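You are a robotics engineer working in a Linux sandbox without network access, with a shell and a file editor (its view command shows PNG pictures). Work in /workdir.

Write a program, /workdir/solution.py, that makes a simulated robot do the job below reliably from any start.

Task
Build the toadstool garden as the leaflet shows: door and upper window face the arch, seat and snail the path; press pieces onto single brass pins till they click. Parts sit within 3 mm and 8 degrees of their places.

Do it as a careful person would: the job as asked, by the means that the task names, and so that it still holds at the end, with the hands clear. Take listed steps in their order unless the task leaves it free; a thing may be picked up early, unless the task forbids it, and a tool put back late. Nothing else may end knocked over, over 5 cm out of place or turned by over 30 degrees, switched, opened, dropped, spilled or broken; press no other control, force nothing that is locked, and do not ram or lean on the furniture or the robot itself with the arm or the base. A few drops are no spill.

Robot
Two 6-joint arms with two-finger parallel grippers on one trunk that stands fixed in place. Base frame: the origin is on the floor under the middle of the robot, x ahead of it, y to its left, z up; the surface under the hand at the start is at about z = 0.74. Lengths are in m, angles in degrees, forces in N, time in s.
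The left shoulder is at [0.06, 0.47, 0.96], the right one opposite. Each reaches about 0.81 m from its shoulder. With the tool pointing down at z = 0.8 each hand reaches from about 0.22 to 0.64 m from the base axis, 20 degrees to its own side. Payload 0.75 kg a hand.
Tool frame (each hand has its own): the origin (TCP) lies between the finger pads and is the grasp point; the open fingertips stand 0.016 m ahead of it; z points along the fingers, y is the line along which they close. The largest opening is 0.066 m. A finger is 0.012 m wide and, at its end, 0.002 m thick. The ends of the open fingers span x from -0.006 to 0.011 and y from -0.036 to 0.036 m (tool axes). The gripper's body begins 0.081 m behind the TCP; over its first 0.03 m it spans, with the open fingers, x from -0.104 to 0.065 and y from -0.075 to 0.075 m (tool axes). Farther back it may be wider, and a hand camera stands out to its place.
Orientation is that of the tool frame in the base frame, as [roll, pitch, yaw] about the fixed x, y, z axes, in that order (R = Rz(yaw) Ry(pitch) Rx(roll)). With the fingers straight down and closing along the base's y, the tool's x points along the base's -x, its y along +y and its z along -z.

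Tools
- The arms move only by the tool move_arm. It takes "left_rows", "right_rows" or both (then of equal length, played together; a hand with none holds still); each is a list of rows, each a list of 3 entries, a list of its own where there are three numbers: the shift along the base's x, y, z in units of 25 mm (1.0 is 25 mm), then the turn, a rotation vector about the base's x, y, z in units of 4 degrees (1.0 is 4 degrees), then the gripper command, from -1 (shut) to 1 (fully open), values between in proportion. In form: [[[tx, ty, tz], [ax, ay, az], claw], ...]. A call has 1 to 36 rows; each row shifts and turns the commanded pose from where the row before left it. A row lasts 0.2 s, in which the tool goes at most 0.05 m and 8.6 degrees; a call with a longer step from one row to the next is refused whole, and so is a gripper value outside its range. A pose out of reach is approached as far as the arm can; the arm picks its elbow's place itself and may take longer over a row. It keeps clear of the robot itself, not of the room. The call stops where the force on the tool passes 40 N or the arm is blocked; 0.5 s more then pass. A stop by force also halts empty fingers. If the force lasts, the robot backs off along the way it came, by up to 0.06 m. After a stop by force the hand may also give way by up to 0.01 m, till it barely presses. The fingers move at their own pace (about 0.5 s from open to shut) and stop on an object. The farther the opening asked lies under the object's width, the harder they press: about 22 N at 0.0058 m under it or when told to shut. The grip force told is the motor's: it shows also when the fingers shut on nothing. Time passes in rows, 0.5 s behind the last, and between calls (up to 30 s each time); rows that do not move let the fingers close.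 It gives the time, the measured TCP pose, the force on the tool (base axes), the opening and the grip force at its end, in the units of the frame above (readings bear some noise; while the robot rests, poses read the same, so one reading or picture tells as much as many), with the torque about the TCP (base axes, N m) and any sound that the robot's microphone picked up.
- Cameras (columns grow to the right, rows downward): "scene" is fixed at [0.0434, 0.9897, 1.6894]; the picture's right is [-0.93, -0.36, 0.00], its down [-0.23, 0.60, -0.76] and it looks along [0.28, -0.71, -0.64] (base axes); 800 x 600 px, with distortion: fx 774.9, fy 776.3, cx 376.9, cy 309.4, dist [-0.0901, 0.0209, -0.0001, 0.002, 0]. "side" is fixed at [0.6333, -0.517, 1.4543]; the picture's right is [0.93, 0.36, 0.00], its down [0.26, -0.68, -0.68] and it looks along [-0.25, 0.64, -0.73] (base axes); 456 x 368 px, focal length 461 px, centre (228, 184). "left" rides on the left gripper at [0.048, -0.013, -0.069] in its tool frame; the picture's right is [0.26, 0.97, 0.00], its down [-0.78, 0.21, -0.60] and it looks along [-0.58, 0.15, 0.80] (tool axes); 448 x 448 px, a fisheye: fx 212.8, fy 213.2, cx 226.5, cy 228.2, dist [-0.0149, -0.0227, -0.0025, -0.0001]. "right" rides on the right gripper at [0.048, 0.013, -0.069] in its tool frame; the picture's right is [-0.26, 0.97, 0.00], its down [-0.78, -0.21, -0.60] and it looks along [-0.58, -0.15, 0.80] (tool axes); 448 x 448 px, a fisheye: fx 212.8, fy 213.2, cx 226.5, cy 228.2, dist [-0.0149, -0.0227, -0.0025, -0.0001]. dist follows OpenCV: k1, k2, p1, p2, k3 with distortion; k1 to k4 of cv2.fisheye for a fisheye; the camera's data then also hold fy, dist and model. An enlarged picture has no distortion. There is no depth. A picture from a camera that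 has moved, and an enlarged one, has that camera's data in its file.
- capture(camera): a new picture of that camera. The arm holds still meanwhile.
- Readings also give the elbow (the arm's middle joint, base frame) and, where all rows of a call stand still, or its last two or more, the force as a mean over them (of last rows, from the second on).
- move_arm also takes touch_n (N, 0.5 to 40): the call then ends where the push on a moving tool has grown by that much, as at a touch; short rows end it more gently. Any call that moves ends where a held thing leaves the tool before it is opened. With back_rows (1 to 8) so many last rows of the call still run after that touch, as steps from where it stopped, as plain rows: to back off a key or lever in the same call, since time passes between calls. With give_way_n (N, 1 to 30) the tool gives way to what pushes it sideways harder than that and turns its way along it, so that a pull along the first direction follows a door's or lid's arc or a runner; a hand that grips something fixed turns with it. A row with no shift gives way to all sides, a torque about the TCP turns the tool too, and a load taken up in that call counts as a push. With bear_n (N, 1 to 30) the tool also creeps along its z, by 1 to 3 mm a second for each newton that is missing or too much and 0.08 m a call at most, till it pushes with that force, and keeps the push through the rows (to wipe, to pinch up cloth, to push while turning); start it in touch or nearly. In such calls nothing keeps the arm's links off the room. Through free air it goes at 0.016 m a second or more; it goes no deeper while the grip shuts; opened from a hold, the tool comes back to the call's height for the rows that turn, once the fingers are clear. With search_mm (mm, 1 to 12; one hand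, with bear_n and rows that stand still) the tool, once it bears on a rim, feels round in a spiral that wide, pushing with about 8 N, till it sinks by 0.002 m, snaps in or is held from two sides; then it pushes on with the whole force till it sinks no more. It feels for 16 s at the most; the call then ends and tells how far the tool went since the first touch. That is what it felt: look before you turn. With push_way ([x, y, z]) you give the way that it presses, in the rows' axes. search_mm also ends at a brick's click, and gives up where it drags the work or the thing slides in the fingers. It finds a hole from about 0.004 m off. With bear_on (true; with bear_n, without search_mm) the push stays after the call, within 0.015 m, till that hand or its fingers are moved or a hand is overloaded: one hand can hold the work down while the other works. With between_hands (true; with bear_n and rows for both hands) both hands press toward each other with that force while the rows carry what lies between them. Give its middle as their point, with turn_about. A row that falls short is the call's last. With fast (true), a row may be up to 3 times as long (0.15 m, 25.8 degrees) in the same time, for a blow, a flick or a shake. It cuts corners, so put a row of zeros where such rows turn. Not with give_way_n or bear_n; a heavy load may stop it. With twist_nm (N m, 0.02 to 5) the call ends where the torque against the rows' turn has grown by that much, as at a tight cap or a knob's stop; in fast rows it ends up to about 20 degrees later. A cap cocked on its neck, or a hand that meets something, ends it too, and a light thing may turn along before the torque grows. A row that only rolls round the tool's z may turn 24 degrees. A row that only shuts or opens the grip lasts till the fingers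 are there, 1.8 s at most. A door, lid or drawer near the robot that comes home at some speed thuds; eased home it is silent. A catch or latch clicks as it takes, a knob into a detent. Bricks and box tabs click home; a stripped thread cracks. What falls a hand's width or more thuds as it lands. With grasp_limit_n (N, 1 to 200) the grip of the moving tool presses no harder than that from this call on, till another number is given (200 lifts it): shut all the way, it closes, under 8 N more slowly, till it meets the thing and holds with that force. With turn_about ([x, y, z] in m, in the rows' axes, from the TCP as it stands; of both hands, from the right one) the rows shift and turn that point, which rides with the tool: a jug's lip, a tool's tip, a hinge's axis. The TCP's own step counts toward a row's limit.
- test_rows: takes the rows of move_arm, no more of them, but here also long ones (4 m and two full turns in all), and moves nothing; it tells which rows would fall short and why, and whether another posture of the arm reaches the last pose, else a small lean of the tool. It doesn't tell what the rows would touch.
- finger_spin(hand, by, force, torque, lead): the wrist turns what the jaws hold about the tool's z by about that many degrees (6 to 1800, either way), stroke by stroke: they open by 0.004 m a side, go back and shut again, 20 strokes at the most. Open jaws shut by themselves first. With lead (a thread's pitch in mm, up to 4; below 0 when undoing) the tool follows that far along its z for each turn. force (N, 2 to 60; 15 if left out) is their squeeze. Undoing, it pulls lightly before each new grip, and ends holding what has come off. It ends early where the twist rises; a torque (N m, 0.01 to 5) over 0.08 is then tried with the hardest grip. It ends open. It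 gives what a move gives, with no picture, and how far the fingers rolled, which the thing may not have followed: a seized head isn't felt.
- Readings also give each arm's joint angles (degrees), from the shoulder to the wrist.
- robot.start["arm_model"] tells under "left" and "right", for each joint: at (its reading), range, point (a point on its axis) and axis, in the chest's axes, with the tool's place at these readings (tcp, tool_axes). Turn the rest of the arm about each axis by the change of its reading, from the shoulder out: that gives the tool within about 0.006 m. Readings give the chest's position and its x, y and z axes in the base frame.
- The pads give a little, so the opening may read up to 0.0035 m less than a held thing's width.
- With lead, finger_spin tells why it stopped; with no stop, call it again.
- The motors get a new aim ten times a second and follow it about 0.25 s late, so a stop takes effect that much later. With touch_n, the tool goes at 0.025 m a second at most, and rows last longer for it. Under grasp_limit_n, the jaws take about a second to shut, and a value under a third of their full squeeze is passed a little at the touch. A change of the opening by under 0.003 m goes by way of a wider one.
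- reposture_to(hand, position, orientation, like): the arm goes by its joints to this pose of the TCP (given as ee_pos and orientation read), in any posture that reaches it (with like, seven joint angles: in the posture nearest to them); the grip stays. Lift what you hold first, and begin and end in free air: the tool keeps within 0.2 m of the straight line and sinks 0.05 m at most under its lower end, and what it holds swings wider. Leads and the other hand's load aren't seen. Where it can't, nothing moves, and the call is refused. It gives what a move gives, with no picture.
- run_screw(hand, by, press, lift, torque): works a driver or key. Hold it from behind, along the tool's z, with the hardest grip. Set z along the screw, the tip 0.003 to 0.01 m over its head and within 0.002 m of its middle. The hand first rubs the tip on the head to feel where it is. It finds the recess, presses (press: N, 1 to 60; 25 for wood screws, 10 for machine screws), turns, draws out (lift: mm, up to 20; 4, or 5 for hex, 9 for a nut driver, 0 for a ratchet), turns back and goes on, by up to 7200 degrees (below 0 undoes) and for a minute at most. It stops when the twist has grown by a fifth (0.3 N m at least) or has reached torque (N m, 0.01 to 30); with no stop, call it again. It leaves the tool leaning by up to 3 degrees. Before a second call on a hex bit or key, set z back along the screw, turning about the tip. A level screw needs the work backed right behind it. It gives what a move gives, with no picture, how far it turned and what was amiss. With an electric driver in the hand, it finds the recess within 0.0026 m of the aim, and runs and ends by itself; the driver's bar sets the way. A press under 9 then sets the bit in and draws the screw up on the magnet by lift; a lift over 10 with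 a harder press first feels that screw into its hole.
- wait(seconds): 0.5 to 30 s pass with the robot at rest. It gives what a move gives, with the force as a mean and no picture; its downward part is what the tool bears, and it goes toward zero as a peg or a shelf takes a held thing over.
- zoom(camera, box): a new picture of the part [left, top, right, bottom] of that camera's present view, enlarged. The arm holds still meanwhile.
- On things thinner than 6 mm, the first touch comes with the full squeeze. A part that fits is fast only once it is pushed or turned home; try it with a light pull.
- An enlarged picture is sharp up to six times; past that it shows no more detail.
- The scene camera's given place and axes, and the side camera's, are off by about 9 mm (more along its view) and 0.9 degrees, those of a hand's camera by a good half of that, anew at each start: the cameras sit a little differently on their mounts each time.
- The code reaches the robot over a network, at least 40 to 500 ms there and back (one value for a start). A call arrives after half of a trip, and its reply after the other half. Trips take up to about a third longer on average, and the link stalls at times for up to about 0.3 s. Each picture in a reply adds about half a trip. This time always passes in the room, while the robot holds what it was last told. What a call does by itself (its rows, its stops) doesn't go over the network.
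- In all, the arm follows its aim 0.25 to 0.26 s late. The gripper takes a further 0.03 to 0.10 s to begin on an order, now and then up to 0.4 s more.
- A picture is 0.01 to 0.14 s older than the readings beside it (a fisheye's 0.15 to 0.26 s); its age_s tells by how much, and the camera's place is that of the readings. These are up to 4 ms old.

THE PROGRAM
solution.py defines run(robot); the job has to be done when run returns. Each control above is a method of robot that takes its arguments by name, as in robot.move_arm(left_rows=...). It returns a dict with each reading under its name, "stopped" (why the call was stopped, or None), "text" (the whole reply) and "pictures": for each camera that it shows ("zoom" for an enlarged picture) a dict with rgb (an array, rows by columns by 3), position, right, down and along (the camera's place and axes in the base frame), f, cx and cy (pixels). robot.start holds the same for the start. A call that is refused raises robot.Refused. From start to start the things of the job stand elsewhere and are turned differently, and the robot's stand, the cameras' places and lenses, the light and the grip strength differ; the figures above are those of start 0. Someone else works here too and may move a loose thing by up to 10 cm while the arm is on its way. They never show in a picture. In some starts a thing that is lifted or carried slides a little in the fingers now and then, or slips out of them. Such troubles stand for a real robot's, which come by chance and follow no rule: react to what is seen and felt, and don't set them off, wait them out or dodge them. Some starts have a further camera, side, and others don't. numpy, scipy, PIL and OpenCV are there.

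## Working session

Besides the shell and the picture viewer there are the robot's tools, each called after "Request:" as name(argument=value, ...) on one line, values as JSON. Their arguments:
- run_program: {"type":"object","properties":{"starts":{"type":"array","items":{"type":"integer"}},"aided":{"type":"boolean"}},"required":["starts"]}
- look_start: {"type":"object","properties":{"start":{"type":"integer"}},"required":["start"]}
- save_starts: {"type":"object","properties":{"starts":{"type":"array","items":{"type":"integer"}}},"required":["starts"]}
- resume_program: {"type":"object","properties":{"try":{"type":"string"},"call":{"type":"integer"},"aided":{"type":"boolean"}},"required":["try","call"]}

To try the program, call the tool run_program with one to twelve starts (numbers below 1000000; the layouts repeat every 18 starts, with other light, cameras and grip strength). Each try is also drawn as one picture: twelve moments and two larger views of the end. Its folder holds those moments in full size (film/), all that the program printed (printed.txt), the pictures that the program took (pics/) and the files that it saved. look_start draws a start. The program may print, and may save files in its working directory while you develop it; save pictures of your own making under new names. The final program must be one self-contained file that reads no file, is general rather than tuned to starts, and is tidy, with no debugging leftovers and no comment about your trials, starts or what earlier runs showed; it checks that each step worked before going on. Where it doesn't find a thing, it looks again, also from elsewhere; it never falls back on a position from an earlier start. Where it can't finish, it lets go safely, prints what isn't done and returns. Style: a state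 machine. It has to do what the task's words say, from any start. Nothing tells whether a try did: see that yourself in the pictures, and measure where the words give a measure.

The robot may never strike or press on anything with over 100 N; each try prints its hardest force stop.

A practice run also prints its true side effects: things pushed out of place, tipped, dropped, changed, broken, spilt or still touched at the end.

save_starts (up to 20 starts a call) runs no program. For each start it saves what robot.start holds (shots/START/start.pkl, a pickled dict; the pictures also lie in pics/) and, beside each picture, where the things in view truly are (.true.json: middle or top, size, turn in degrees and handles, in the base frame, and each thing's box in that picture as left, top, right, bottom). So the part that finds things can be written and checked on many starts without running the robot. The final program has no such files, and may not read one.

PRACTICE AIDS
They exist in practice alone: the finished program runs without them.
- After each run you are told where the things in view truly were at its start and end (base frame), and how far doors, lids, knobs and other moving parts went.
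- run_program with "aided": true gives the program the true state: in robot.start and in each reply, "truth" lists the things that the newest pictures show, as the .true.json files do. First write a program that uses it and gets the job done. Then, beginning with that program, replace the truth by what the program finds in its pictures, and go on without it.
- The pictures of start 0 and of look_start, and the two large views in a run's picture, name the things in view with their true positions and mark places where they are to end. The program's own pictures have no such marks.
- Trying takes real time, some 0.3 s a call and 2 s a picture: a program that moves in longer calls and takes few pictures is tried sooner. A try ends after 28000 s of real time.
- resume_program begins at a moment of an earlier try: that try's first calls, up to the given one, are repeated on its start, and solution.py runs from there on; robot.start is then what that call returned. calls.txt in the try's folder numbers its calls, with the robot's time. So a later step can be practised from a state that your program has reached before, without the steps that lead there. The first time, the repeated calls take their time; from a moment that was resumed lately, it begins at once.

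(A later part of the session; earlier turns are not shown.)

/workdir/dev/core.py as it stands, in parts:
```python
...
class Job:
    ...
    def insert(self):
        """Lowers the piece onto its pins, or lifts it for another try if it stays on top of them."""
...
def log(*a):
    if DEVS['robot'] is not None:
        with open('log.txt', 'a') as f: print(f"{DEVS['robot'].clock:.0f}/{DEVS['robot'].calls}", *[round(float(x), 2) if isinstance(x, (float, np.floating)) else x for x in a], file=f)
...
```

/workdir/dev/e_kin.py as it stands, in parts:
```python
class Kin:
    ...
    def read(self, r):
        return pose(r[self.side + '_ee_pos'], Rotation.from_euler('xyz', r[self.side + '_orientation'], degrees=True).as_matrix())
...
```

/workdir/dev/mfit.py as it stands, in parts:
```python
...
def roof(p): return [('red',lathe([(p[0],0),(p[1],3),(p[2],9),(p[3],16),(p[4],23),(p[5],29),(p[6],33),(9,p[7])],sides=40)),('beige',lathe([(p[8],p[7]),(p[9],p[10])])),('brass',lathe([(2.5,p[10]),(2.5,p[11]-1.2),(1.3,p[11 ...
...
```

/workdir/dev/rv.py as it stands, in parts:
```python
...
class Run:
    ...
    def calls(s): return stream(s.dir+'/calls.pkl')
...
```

```bash
cd /workdir/dev; python rv.py 37 122 "[175,177,178,179,180,181,182,203,204,205]" 5 300 >/dev/null; sed -n '1061,1075p' ../runs/037_start122/log.txt | grep -v steer | cut -c1-200; grep -h "CHECK small cap" ../runs/0[23]*/log.txt | awk '{print $5}' | sort -n | tr '\n' ' '
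```

```text
1491/928 ITEM small cap (0, 32, 137, 0) from [518.2 -86.1] right [0.  0.  8.5] tilt 20.0 cost 1.03
1496/931    shot 203
1496/931   look 0.84 [ 0.7  0.3  0.4  0.  -0.  -0. ]
1503/937   down [ 0.  -0.1  0.9 -0.9  0.1 -0.2]
1504/938   shut 33.1 34.0 [ 0.5 -0.   1.  -0.9 -0.  -0.2]
1508/941    shot 204
1508/941   held 0.7 101 [-0.2 -0.2 -0.6  0.4 -0.8 -0. ] 33.1
1508/941   lawn [-0.3  0.5 -0.1 -0.1 -0.1  0. ]
1508/941   under 0.22 262 [ 3.  -0.2  0.1  0.4  0.6 -0. ]
0.0 0.56 0.68 0.69 0.69 0.7 0.7 0.72 0.72 0.72 0.78 0.8 0.8 0.8 0.82 0.83 0.84 0.84 0.85 0.85 0.85 0.85 0.86 0.86 0.86 0.86 0.86 0.87 0.87 0.87 0.87 0.88 0.88 0.88 0.88 0.88 0.88 0.88 0.88 0.88 0.89 0.89 0.9 0.9 0.91 0.91 0.92 0.92 0.92 0.93 0.93 0.93 0.93 0.95 0.95 0.95 0.95 0.96 0.96 0.96 0.96 
```

View /workdir/dev/v.png

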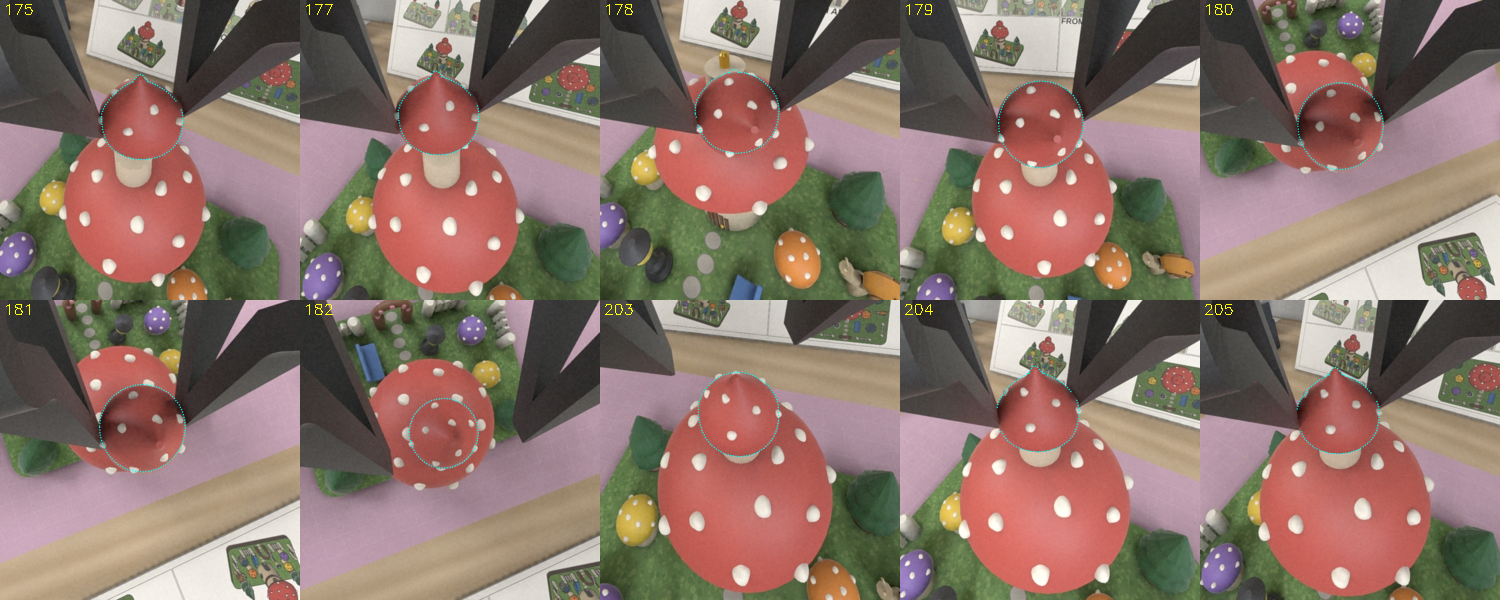

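```bash
cd /workdir
cat > /tmp/st.py <<'EOF'
import glob,re,numpy as np
ok=[];bad=[];chk=[]
for f in sorted(glob.glob('/workdir/runs/0[23]*/log.txt')):
    if int(f.split('/')[-2][:3])<22: continue
    cur=[];L=open(f).read().split('\n');clicked=False
    for i,l in enumerate(L):
        m=re.search(r' (press|feel) (\d+) \[(.*)\] (\w+)',l)
        if m: cur.append((m[1],int(m[2]),np.array(m[3].split(),float),m[4]=='True'))
        if ' over ' in l: cur=[]
        m=re.search(r'SEATED (.*) \d \[(.*)\] (\w+)',l)
        if m:
            clicked=m[3]=='True'
            P=[c for c in cur if c[0]=='press']
            if m[1] in('lamp','well','tree','small cap') or 'toad' in m[1]:
                (ok if clicked else bad).append((f.split('/')[-2],m[1],[(c[1],round(float(np.hypot(*c[2][:2])),1),float(c[2][2])) for c in P]))
        m=re.search(r'CHECK (.*?) ([\d.]+) \[',l)
        if m: chk.append((float(m[2]),m[1],clicked,f.split('/')[-2],'TROUBLE' in L[i+1]))
print(len(ok),len(bad))
d=[max([p[1] for p in o[2][:-1]],default=0) for o in ok]; print('lateral before the click',np.percentile(d,[50,90,97,99,100]))
print('force at click',np.unique([o[2][-1][0] for o in ok if o[2]],return_counts=True))
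for o in sorted(ok,key=lambda o:-max([p[1] for p in o[2][:-1]],default=0))[:6]: print('ok ',o)
for o in sorted(ok,key=lambda o:-max([p[2] for p in o[2] if p[0]>=7],default=0))[:6]: print('okh',o)
for b in bad[:16]: print('bad',b)
print([c for c in sorted(chk)[:12]]); print([c for c in chk if c[4]])
EOF
python /tmp/st.py
```

```text
443 9
lateral before the click [0.    0.6   1.074 1.458 5.1  ]
force at click (array([ 4,  7, 10, 14]), array([300,  82,   5,   3]))
ok  ('029_start111', 'small cap', [(4, 5.1, 2.4), (7, 6.1, 1.5)])
ok  ('026_start92', 'yellow toadstool', [(4, 2.1, -0.4), (7, 2.3, -0.6), (10, 2.8, -0.7), (14, 1.6, -1.2)])
ok  ('032_start119', 'small cap', [(4, 1.7, -0.2), (7, 2.0, -0.4), (10, 0.6, -1.6), (14, 0.9, -2.5)])
ok  ('037_start123', 'tree', [(4, 1.9, 2.7), (7, 2.0, 1.0)])
ok  ('023_start66', 'well', [(4, 1.5, 3.0), (7, 1.4, 1.1)])
ok  ('023_start65', 'small cap', [(4, 1.4, 1.7), (7, 2.4, -0.0)])
okh ('024_start76', 'tree', [(4, 1.0, 4.5), (7, 1.3, 3.6), (10, 1.0, 1.6), (14, 0.7, 0.3)])
okh ('024_start71', 'well', [(4, 0.9, 3.8), (7, 0.7, 2.9), (10, 0.9, 2.2)])
okh ('025_start85', 'well', [(4, 0.4, 4.0), (7, 0.3, 1.6), (10, 0.4, -0.0)])
okh ('029_start111', 'small cap', [(4, 5.1, 2.4), (7, 6.1, 1.5)])
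okh ('023_start66', 'well', [(4, 1.5, 3.0), (7, 1.4, 1.1)])
okh ('024_start71', 'tree', [(4, 0.8, 2.5), (7, 0.5, 1.1)])
bad ('023_start65', 'purple toadstool', [(4, 0.8, 1.3), (7, 0.2, 0.2)])
bad ('023_start65', 'yellow toadstool', [(4, 0.6, 0.9), (7, 0.2, 0.1)])
bad ('032_start117', 'orange toadstool', [(4, 3.0, 1.4), (7, 2.8, 1.3), (10, 2.9, 0.5), (14, 3.5, -0.4), (18, 3.0, -0.1)])
bad ('037_start122', 'small cap', [(4, 2.4, 5.3), (7, 3.3, 4.9), (10, 3.1, 5.4), (14, 4.3, 5.0), (18, 11.3, -8.2)])
bad ('037_start122', 'small cap', [(4, 3.0, 1.8), (7, 3.8, 0.6), (10, 3.9, 0.8), (14, 4.0, 0.2), (18, 4.9, 0.2)])
bad ('037_start122', 'small cap', [(4, 1.5, 0.2), (7, 1.4, -0.2), (10, 1.6, 0.1), (14, 1.5, -0.2), (18, 1.5, -0.0)])
bad ('037_start122', 'small cap', [(4, 1.3, -0.1), (7, 1.3, 0.4), (10, 1.8, -0.2), (14, 1.7, 0.3), (18, 2.0, 0.3)])
bad ('037_start122', 'small cap', [(4, 0.7, 0.2), (7, 1.2, 0.1), (10, 1.0, 0.2), (14, 1.6, 0.5), (18, 1.8, 0.1)])
bad ('037_start122', 'small cap', [(4, 1.3, -0.6), (7, 2.0, -0.8), (10, 2.2, -1.0), (14, 2.3, -0.4), (18, 2.5, -0.7)])
[(0.0, 'small cap', True, '037_start122', True), (0.53, 'fence', False, '024_start76', False), (0.59, 'fence', False, '037_start138', True), (0.59, 'tree', True, '024_start77', False), (0.59, 'well', True, '024_start71', False), (0.62, 'snail', False, '022_start62', False), (0.62, 'tree', True, '026_start92', False), (0.64, 'tree', True, '023_start67', False), (0.65, 'snail', False, '025_start80', False), (0.65, 'tree', True, '022_start59', False), (0.65, 'well', True, '032_start119', False), (0.66, 'snail', False, '032_start114', False)]
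[(0.78, 'purple toadstool', True, '022_start59', True), (0.69, 'arch', False, '023_start64', True), (0.87, 'tree', True, '024_start73', True), (0.98, 'yellow toadstool', True, '024_start75', True), (0.91, 'yellow toadstool', True, '024_start78', True), (0.92, 'yellow toadstool', True, '025_start78', True), (0.0, 'small cap', True, '037_start122', True), (0.59, 'fence', False, '037_start138', True)]
```

```bash
cd /workdir && grep -A60 "ITEM snail" runs/037_start145/log.txt | grep -v "shot\|steer" | grep -m8 "ITEM\|look\|down\|shut\|TROUBLE" | cut -c1-160; grep "shut .* 11.8" runs/037_start145/log.txt; echo; grep -A22 "ITEM lamp" runs/037_start142/log.txt | head -24 | cut -c1-160; python - <<'EOF'
import sys; sys.path.insert(0,'/workdir/dev')
from rv import *
r=Run(37,142); C=r.calls(); L=[l for l in open(r.dir+'/log.txt') if 'ITEM lamp' in l]; n=int(L[0].split()[0].split('/')[1])
for i in range(n,n+16):
    name,kw,rep=C[i]
    if name=='move_arm':
        s='right' if 'right_rows' in kw else 'left'; print(i,np.round(rep[s+'_ee_pos'],3).tolist(),rep[s+'_ft_force'],rep[s+'_joint angles'])
EOF
```

```text
375/295 ITEM snail aside [ 365. -175.] from [626.8  -6.3] right [ 3.  0. 26.] tilt 49.0 cost 28.98
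380/298   look 0.75 [ 0.8  0.5  0.3  0.  -0.   0.2]
385/305   down [-0.4 -0.2 -1.8  0.1 -0.6 -0.3]
386/306   shut 14.4 11.8 [-0.2  0.6 -1.9  0.1 -0.6 -0.1]
387/307 TROUBLE the fingers missed the snail
461/351 ITEM snail aside [ 365. -175.] from [624.8  -7.1] right [ 3.  0. 22.] tilt 49.0 cost 16.47
467/354   look 0.81 [ 0.7  0.4 -0.6 -0.  -0.  -0.2]
471/360   down [-0.8 -0.1  0.5  0.3 -0.7  0.3]
386/306   shut 14.4 11.8 [-0.2  0.6 -1.9  0.1 -0.6 -0.1]
472/361   shut 11.0 11.8 [-0.1 -0.7 -0.7  0.5 -0.8 -0.1]
503/381   shut 11.0 11.8 [ 0.4 -0.4 -0.3  0.   0.1 -0.6]
606/474   shut 11.0 11.8 [ 0.4  0.2  1.4 -0.2 -0.2  0.3]
637/500   shut 10.6 11.8 [ 0.9 -2.1  1.9 -0.7 -0.3 -0.1]

497/347 ITEM lamp aside [330.  35.] from [ 285.1 -213.8] right [ 0.   0.  14.5] tilt 10.0 cost 2.36
504/350    shot 81
504/350   look 0.96 [ 0.3 -0.  -0.4  0.  -0.   0. ]
505/351     steer [ -1.5   3.7 -10. ] [-2.3  7.1 -8.9] -> [ 1.2 -0.3 -0.4] [ 0.4 -0.1  0. ]
506/352     steer [  1.2  -0.3 -10. ] [ 4.8 -0.8 -9. ] -> [ 1.2 -0.8 -0. ] [ 0.6 -0.5  0. ]
506/353     steer [  1.2  -0.8 -10. ] [ 2.9  0.9 -8.7] -> [-0.4 -0.5 -1.1] [ 0.7 -0.5 -0.1]
507/354     steer [ -0.4  -0.5 -10. ] [ -5.2  -5.1 -13.1] -> [ 0.2 -0.  -0.8] [ 0.1 -0.1 -0.1]
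508/355     steer [  0.2  -0.  -10. ] [  0.2  -0.1 -10. ] -> [-0.3  0.6  0.6] [ 0.1  0.  -0.2]
509/356     steer [ -0.3   0.6 -10. ] [ -2.2   2.2 -10.2] -> [0.2 1.1 0.1] [ 0.1 -0.1  0.3]
510/357     steer [ 0.2  1.1 -6.2] [ 4.9  5.6 -3.5] -> [-0.4 -0.5 -0.4] [ 0.5 -0.5  0.2]
511/358     steer [-0.4 -0.5 -3.3] [-0.1 -0.2 -3.5] -> [-0.3 -0.6  0.3] [ 0.6 -0.6  0.2]
511/359     steer [-0.3 -0.6 -1.1] [ 2.6 -1.9 -0.9] -> [-0.8 -1.5  0. ] [ 0.6 -0.5 -0.2]
511/359   down [ 0.9  1.6 -0.  -0.6  0.5  0.2]
512/360   shut 11.2 11.8 [ 1.9  1.5  0.3 -0.6  0.4  0.4]
518/363    shot 82
518/363   held 0.9 218 [-0.2  0.1 -0.1 -0.4 -0.7  0.6] 11.2
518/363   change [ 0.  -0.  -0.2 -0.8 -0.1  0. ] 52.79
521/365     steer [ 0.2  0.4 -5.8] [ 0.2  0.4 -5.8] -> [ 0.2 -0.6 -0.2] [-0.  -0.1 -0.1]
522/366     steer [ 0.2 -0.6 -3. ] [ 4.4 -2.  -2.5] -> [-0.5 -0.6  0.4] [ 0.1 -0.1 -0.2]
522/367     steer [-0.5 -0.7 -3.3] [-1.9 -3.  -1.6] -> [-1.3 -0.3 -1.5] [-0.3 -0.  -0.2]
527/370   left [-0.4 -1.9 -1.1 -0.7  0.2 -0.1]
532/371 ITEM lamp (-28, -35, 0, 0) from [331.2  35.1] left [ 0.   0.  14.5] tilt 20.0 cost 1.99
537/374    shot 83
537/374   look 0.97 [ 0.4  0.3 -0.3 -0.   0.   0. ]
347 [0.464, -0.026, 0.847] [-1.6, -2.5, -3.1] [49.2, 58.3, 0.0, 35.9, -4.4, 81.7, 47.1]
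348 [0.284, -0.221, 0.836] [0.2, -0.3, 3.0] [41.7, 10.0, 0.0, 125.2, 16.1, 42.9, -73.1]
350 [0.281, -0.217, 0.827] [-0.8, -2.0, 1.8] [42.5, 11.6, 0.0, 125.3, 16.6, 41.3, -73.0]
351 [0.281, -0.216, 0.817] [-3.1, -2.7, 2.4] [42.5, 13.4, 0.0, 125.3, 17.1, 40.0, -73.6]
352 [0.283, -0.216, 0.808] [-5.0, -2.9, 1.0] [42.3, 15.0, 0.0, 125.2, 17.5, 38.7, -74.5]
353 [0.282, -0.217, 0.798] [0.9, 1.0, 2.4] [42.2, 16.1, 0.0, 126.2, 18.8, 36.0, -76.0]
354 [0.283, -0.218, 0.788] [1.1, 1.5, 3.0] [42.1, 17.8, 0.0, 126.5, 19.8, 34.0, -77.4]
355 [0.283, -0.218, 0.778] [1.0, 0.7, 3.0] [42.1, 19.4, 0.0, 126.8, 20.8, 32.2, -78.1]
356 [0.283, -0.216, 0.772] [-3.6, -3.3, 2.3] [42.2, 20.8, 0.0, 126.0, 20.8, 32.1, -78.0]
357 [0.283, -0.216, 0.768] [-3.3, -3.0, 2.6] [42.3, 21.5, 0.0, 125.9, 21.0, 31.7, -78.2]
358 [0.284, -0.215, 0.768] [-3.7, -3.2, 2.5] [42.3, 21.8, 0.0, 125.7, 21.0, 31.6, -78.6]
359 [0.285, -0.216, 0.768] [-2.2, -2.6, 3.7] [42.2, 21.8, 0.0, 125.6, 20.9, 31.7, -78.8]
360 [0.285, -0.215, 0.782] [-0.1, 0.3, -5.8] [42.2, 19.4, 0.0, 125.5, 20.1, 33.9, -77.6]
361 [0.334, 0.026, 0.802] [0.3, 1.3, 2.7] [59.8, 48.4, 0.0, 64.1, 4.1, 60.1, -8.3]
```

```bash
cd /workdir && ls && ls src dev backup && wc -l src/*.py
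```

```text
backup
dev
pics
runs
shots
solution.py
src
start0
backup:
final_a.py
final_b.py
src_026
src_b
src_pre_fallen

dev:
G_storeys.pkl
arm1.pkl
arm1.py
arm2.py
base0.py
base1.py
base2.py
base3.py
build.py
c2.py
cal2.pkl
cal2.py
cal3.py
camcol.py
carve.py
chk.py
col.pkl
col.py
col2.py
conv.py
core.py
cover.py
det.pkl
det.py
det2.py
det3.py
e_kin.py
ed.py
efit.py
ends.py
fric.py
fric2.py
fric3.py
fric4.py
fric5.py
gauge.pkl
head.py
hooks.py
house.py
k2.py
kin.py
known.py
leaf_full.png
m2.py
m3.py
m4.py
marks.py
measure.py
mfit.pkl
mfit.py
moved.py
o1.txt
o2.txt
pics1.pkl
pics2.pkl
plan.py
plan2.py
play.py
r1.out
r1.py
r2.out
r2.py
r3.py
rect.py
refit.py
rel.py
rv.py
skew.py
sm.py
stiff.py
sv.py
sv2.py
t1.py
t2.py
tr.py
unaided.py
v.png
v1.png
x1.py
x2.py
x3.py
x_close.py
x_drop.py
x_jit.py
x_reach.py
x_survey.py
x_try.py

src:
a_head.py
b_geometry.py
c_shapes.py
d_kit.py
e_vision.py
f_lawn.py
g_arm.py
h_find.py
i_room.py
k_job.py
    30 src/a_head.py
    63 src/b_geometry.py
    61 src/c_shapes.py
   208 src/d_kit.py
   226 src/e_vision.py
   114 src/f_lawn.py
   355 src/g_arm.py
   201 src/h_find.py
   301 src/i_room.py
   613 src/k_job.py
  2172 total
```

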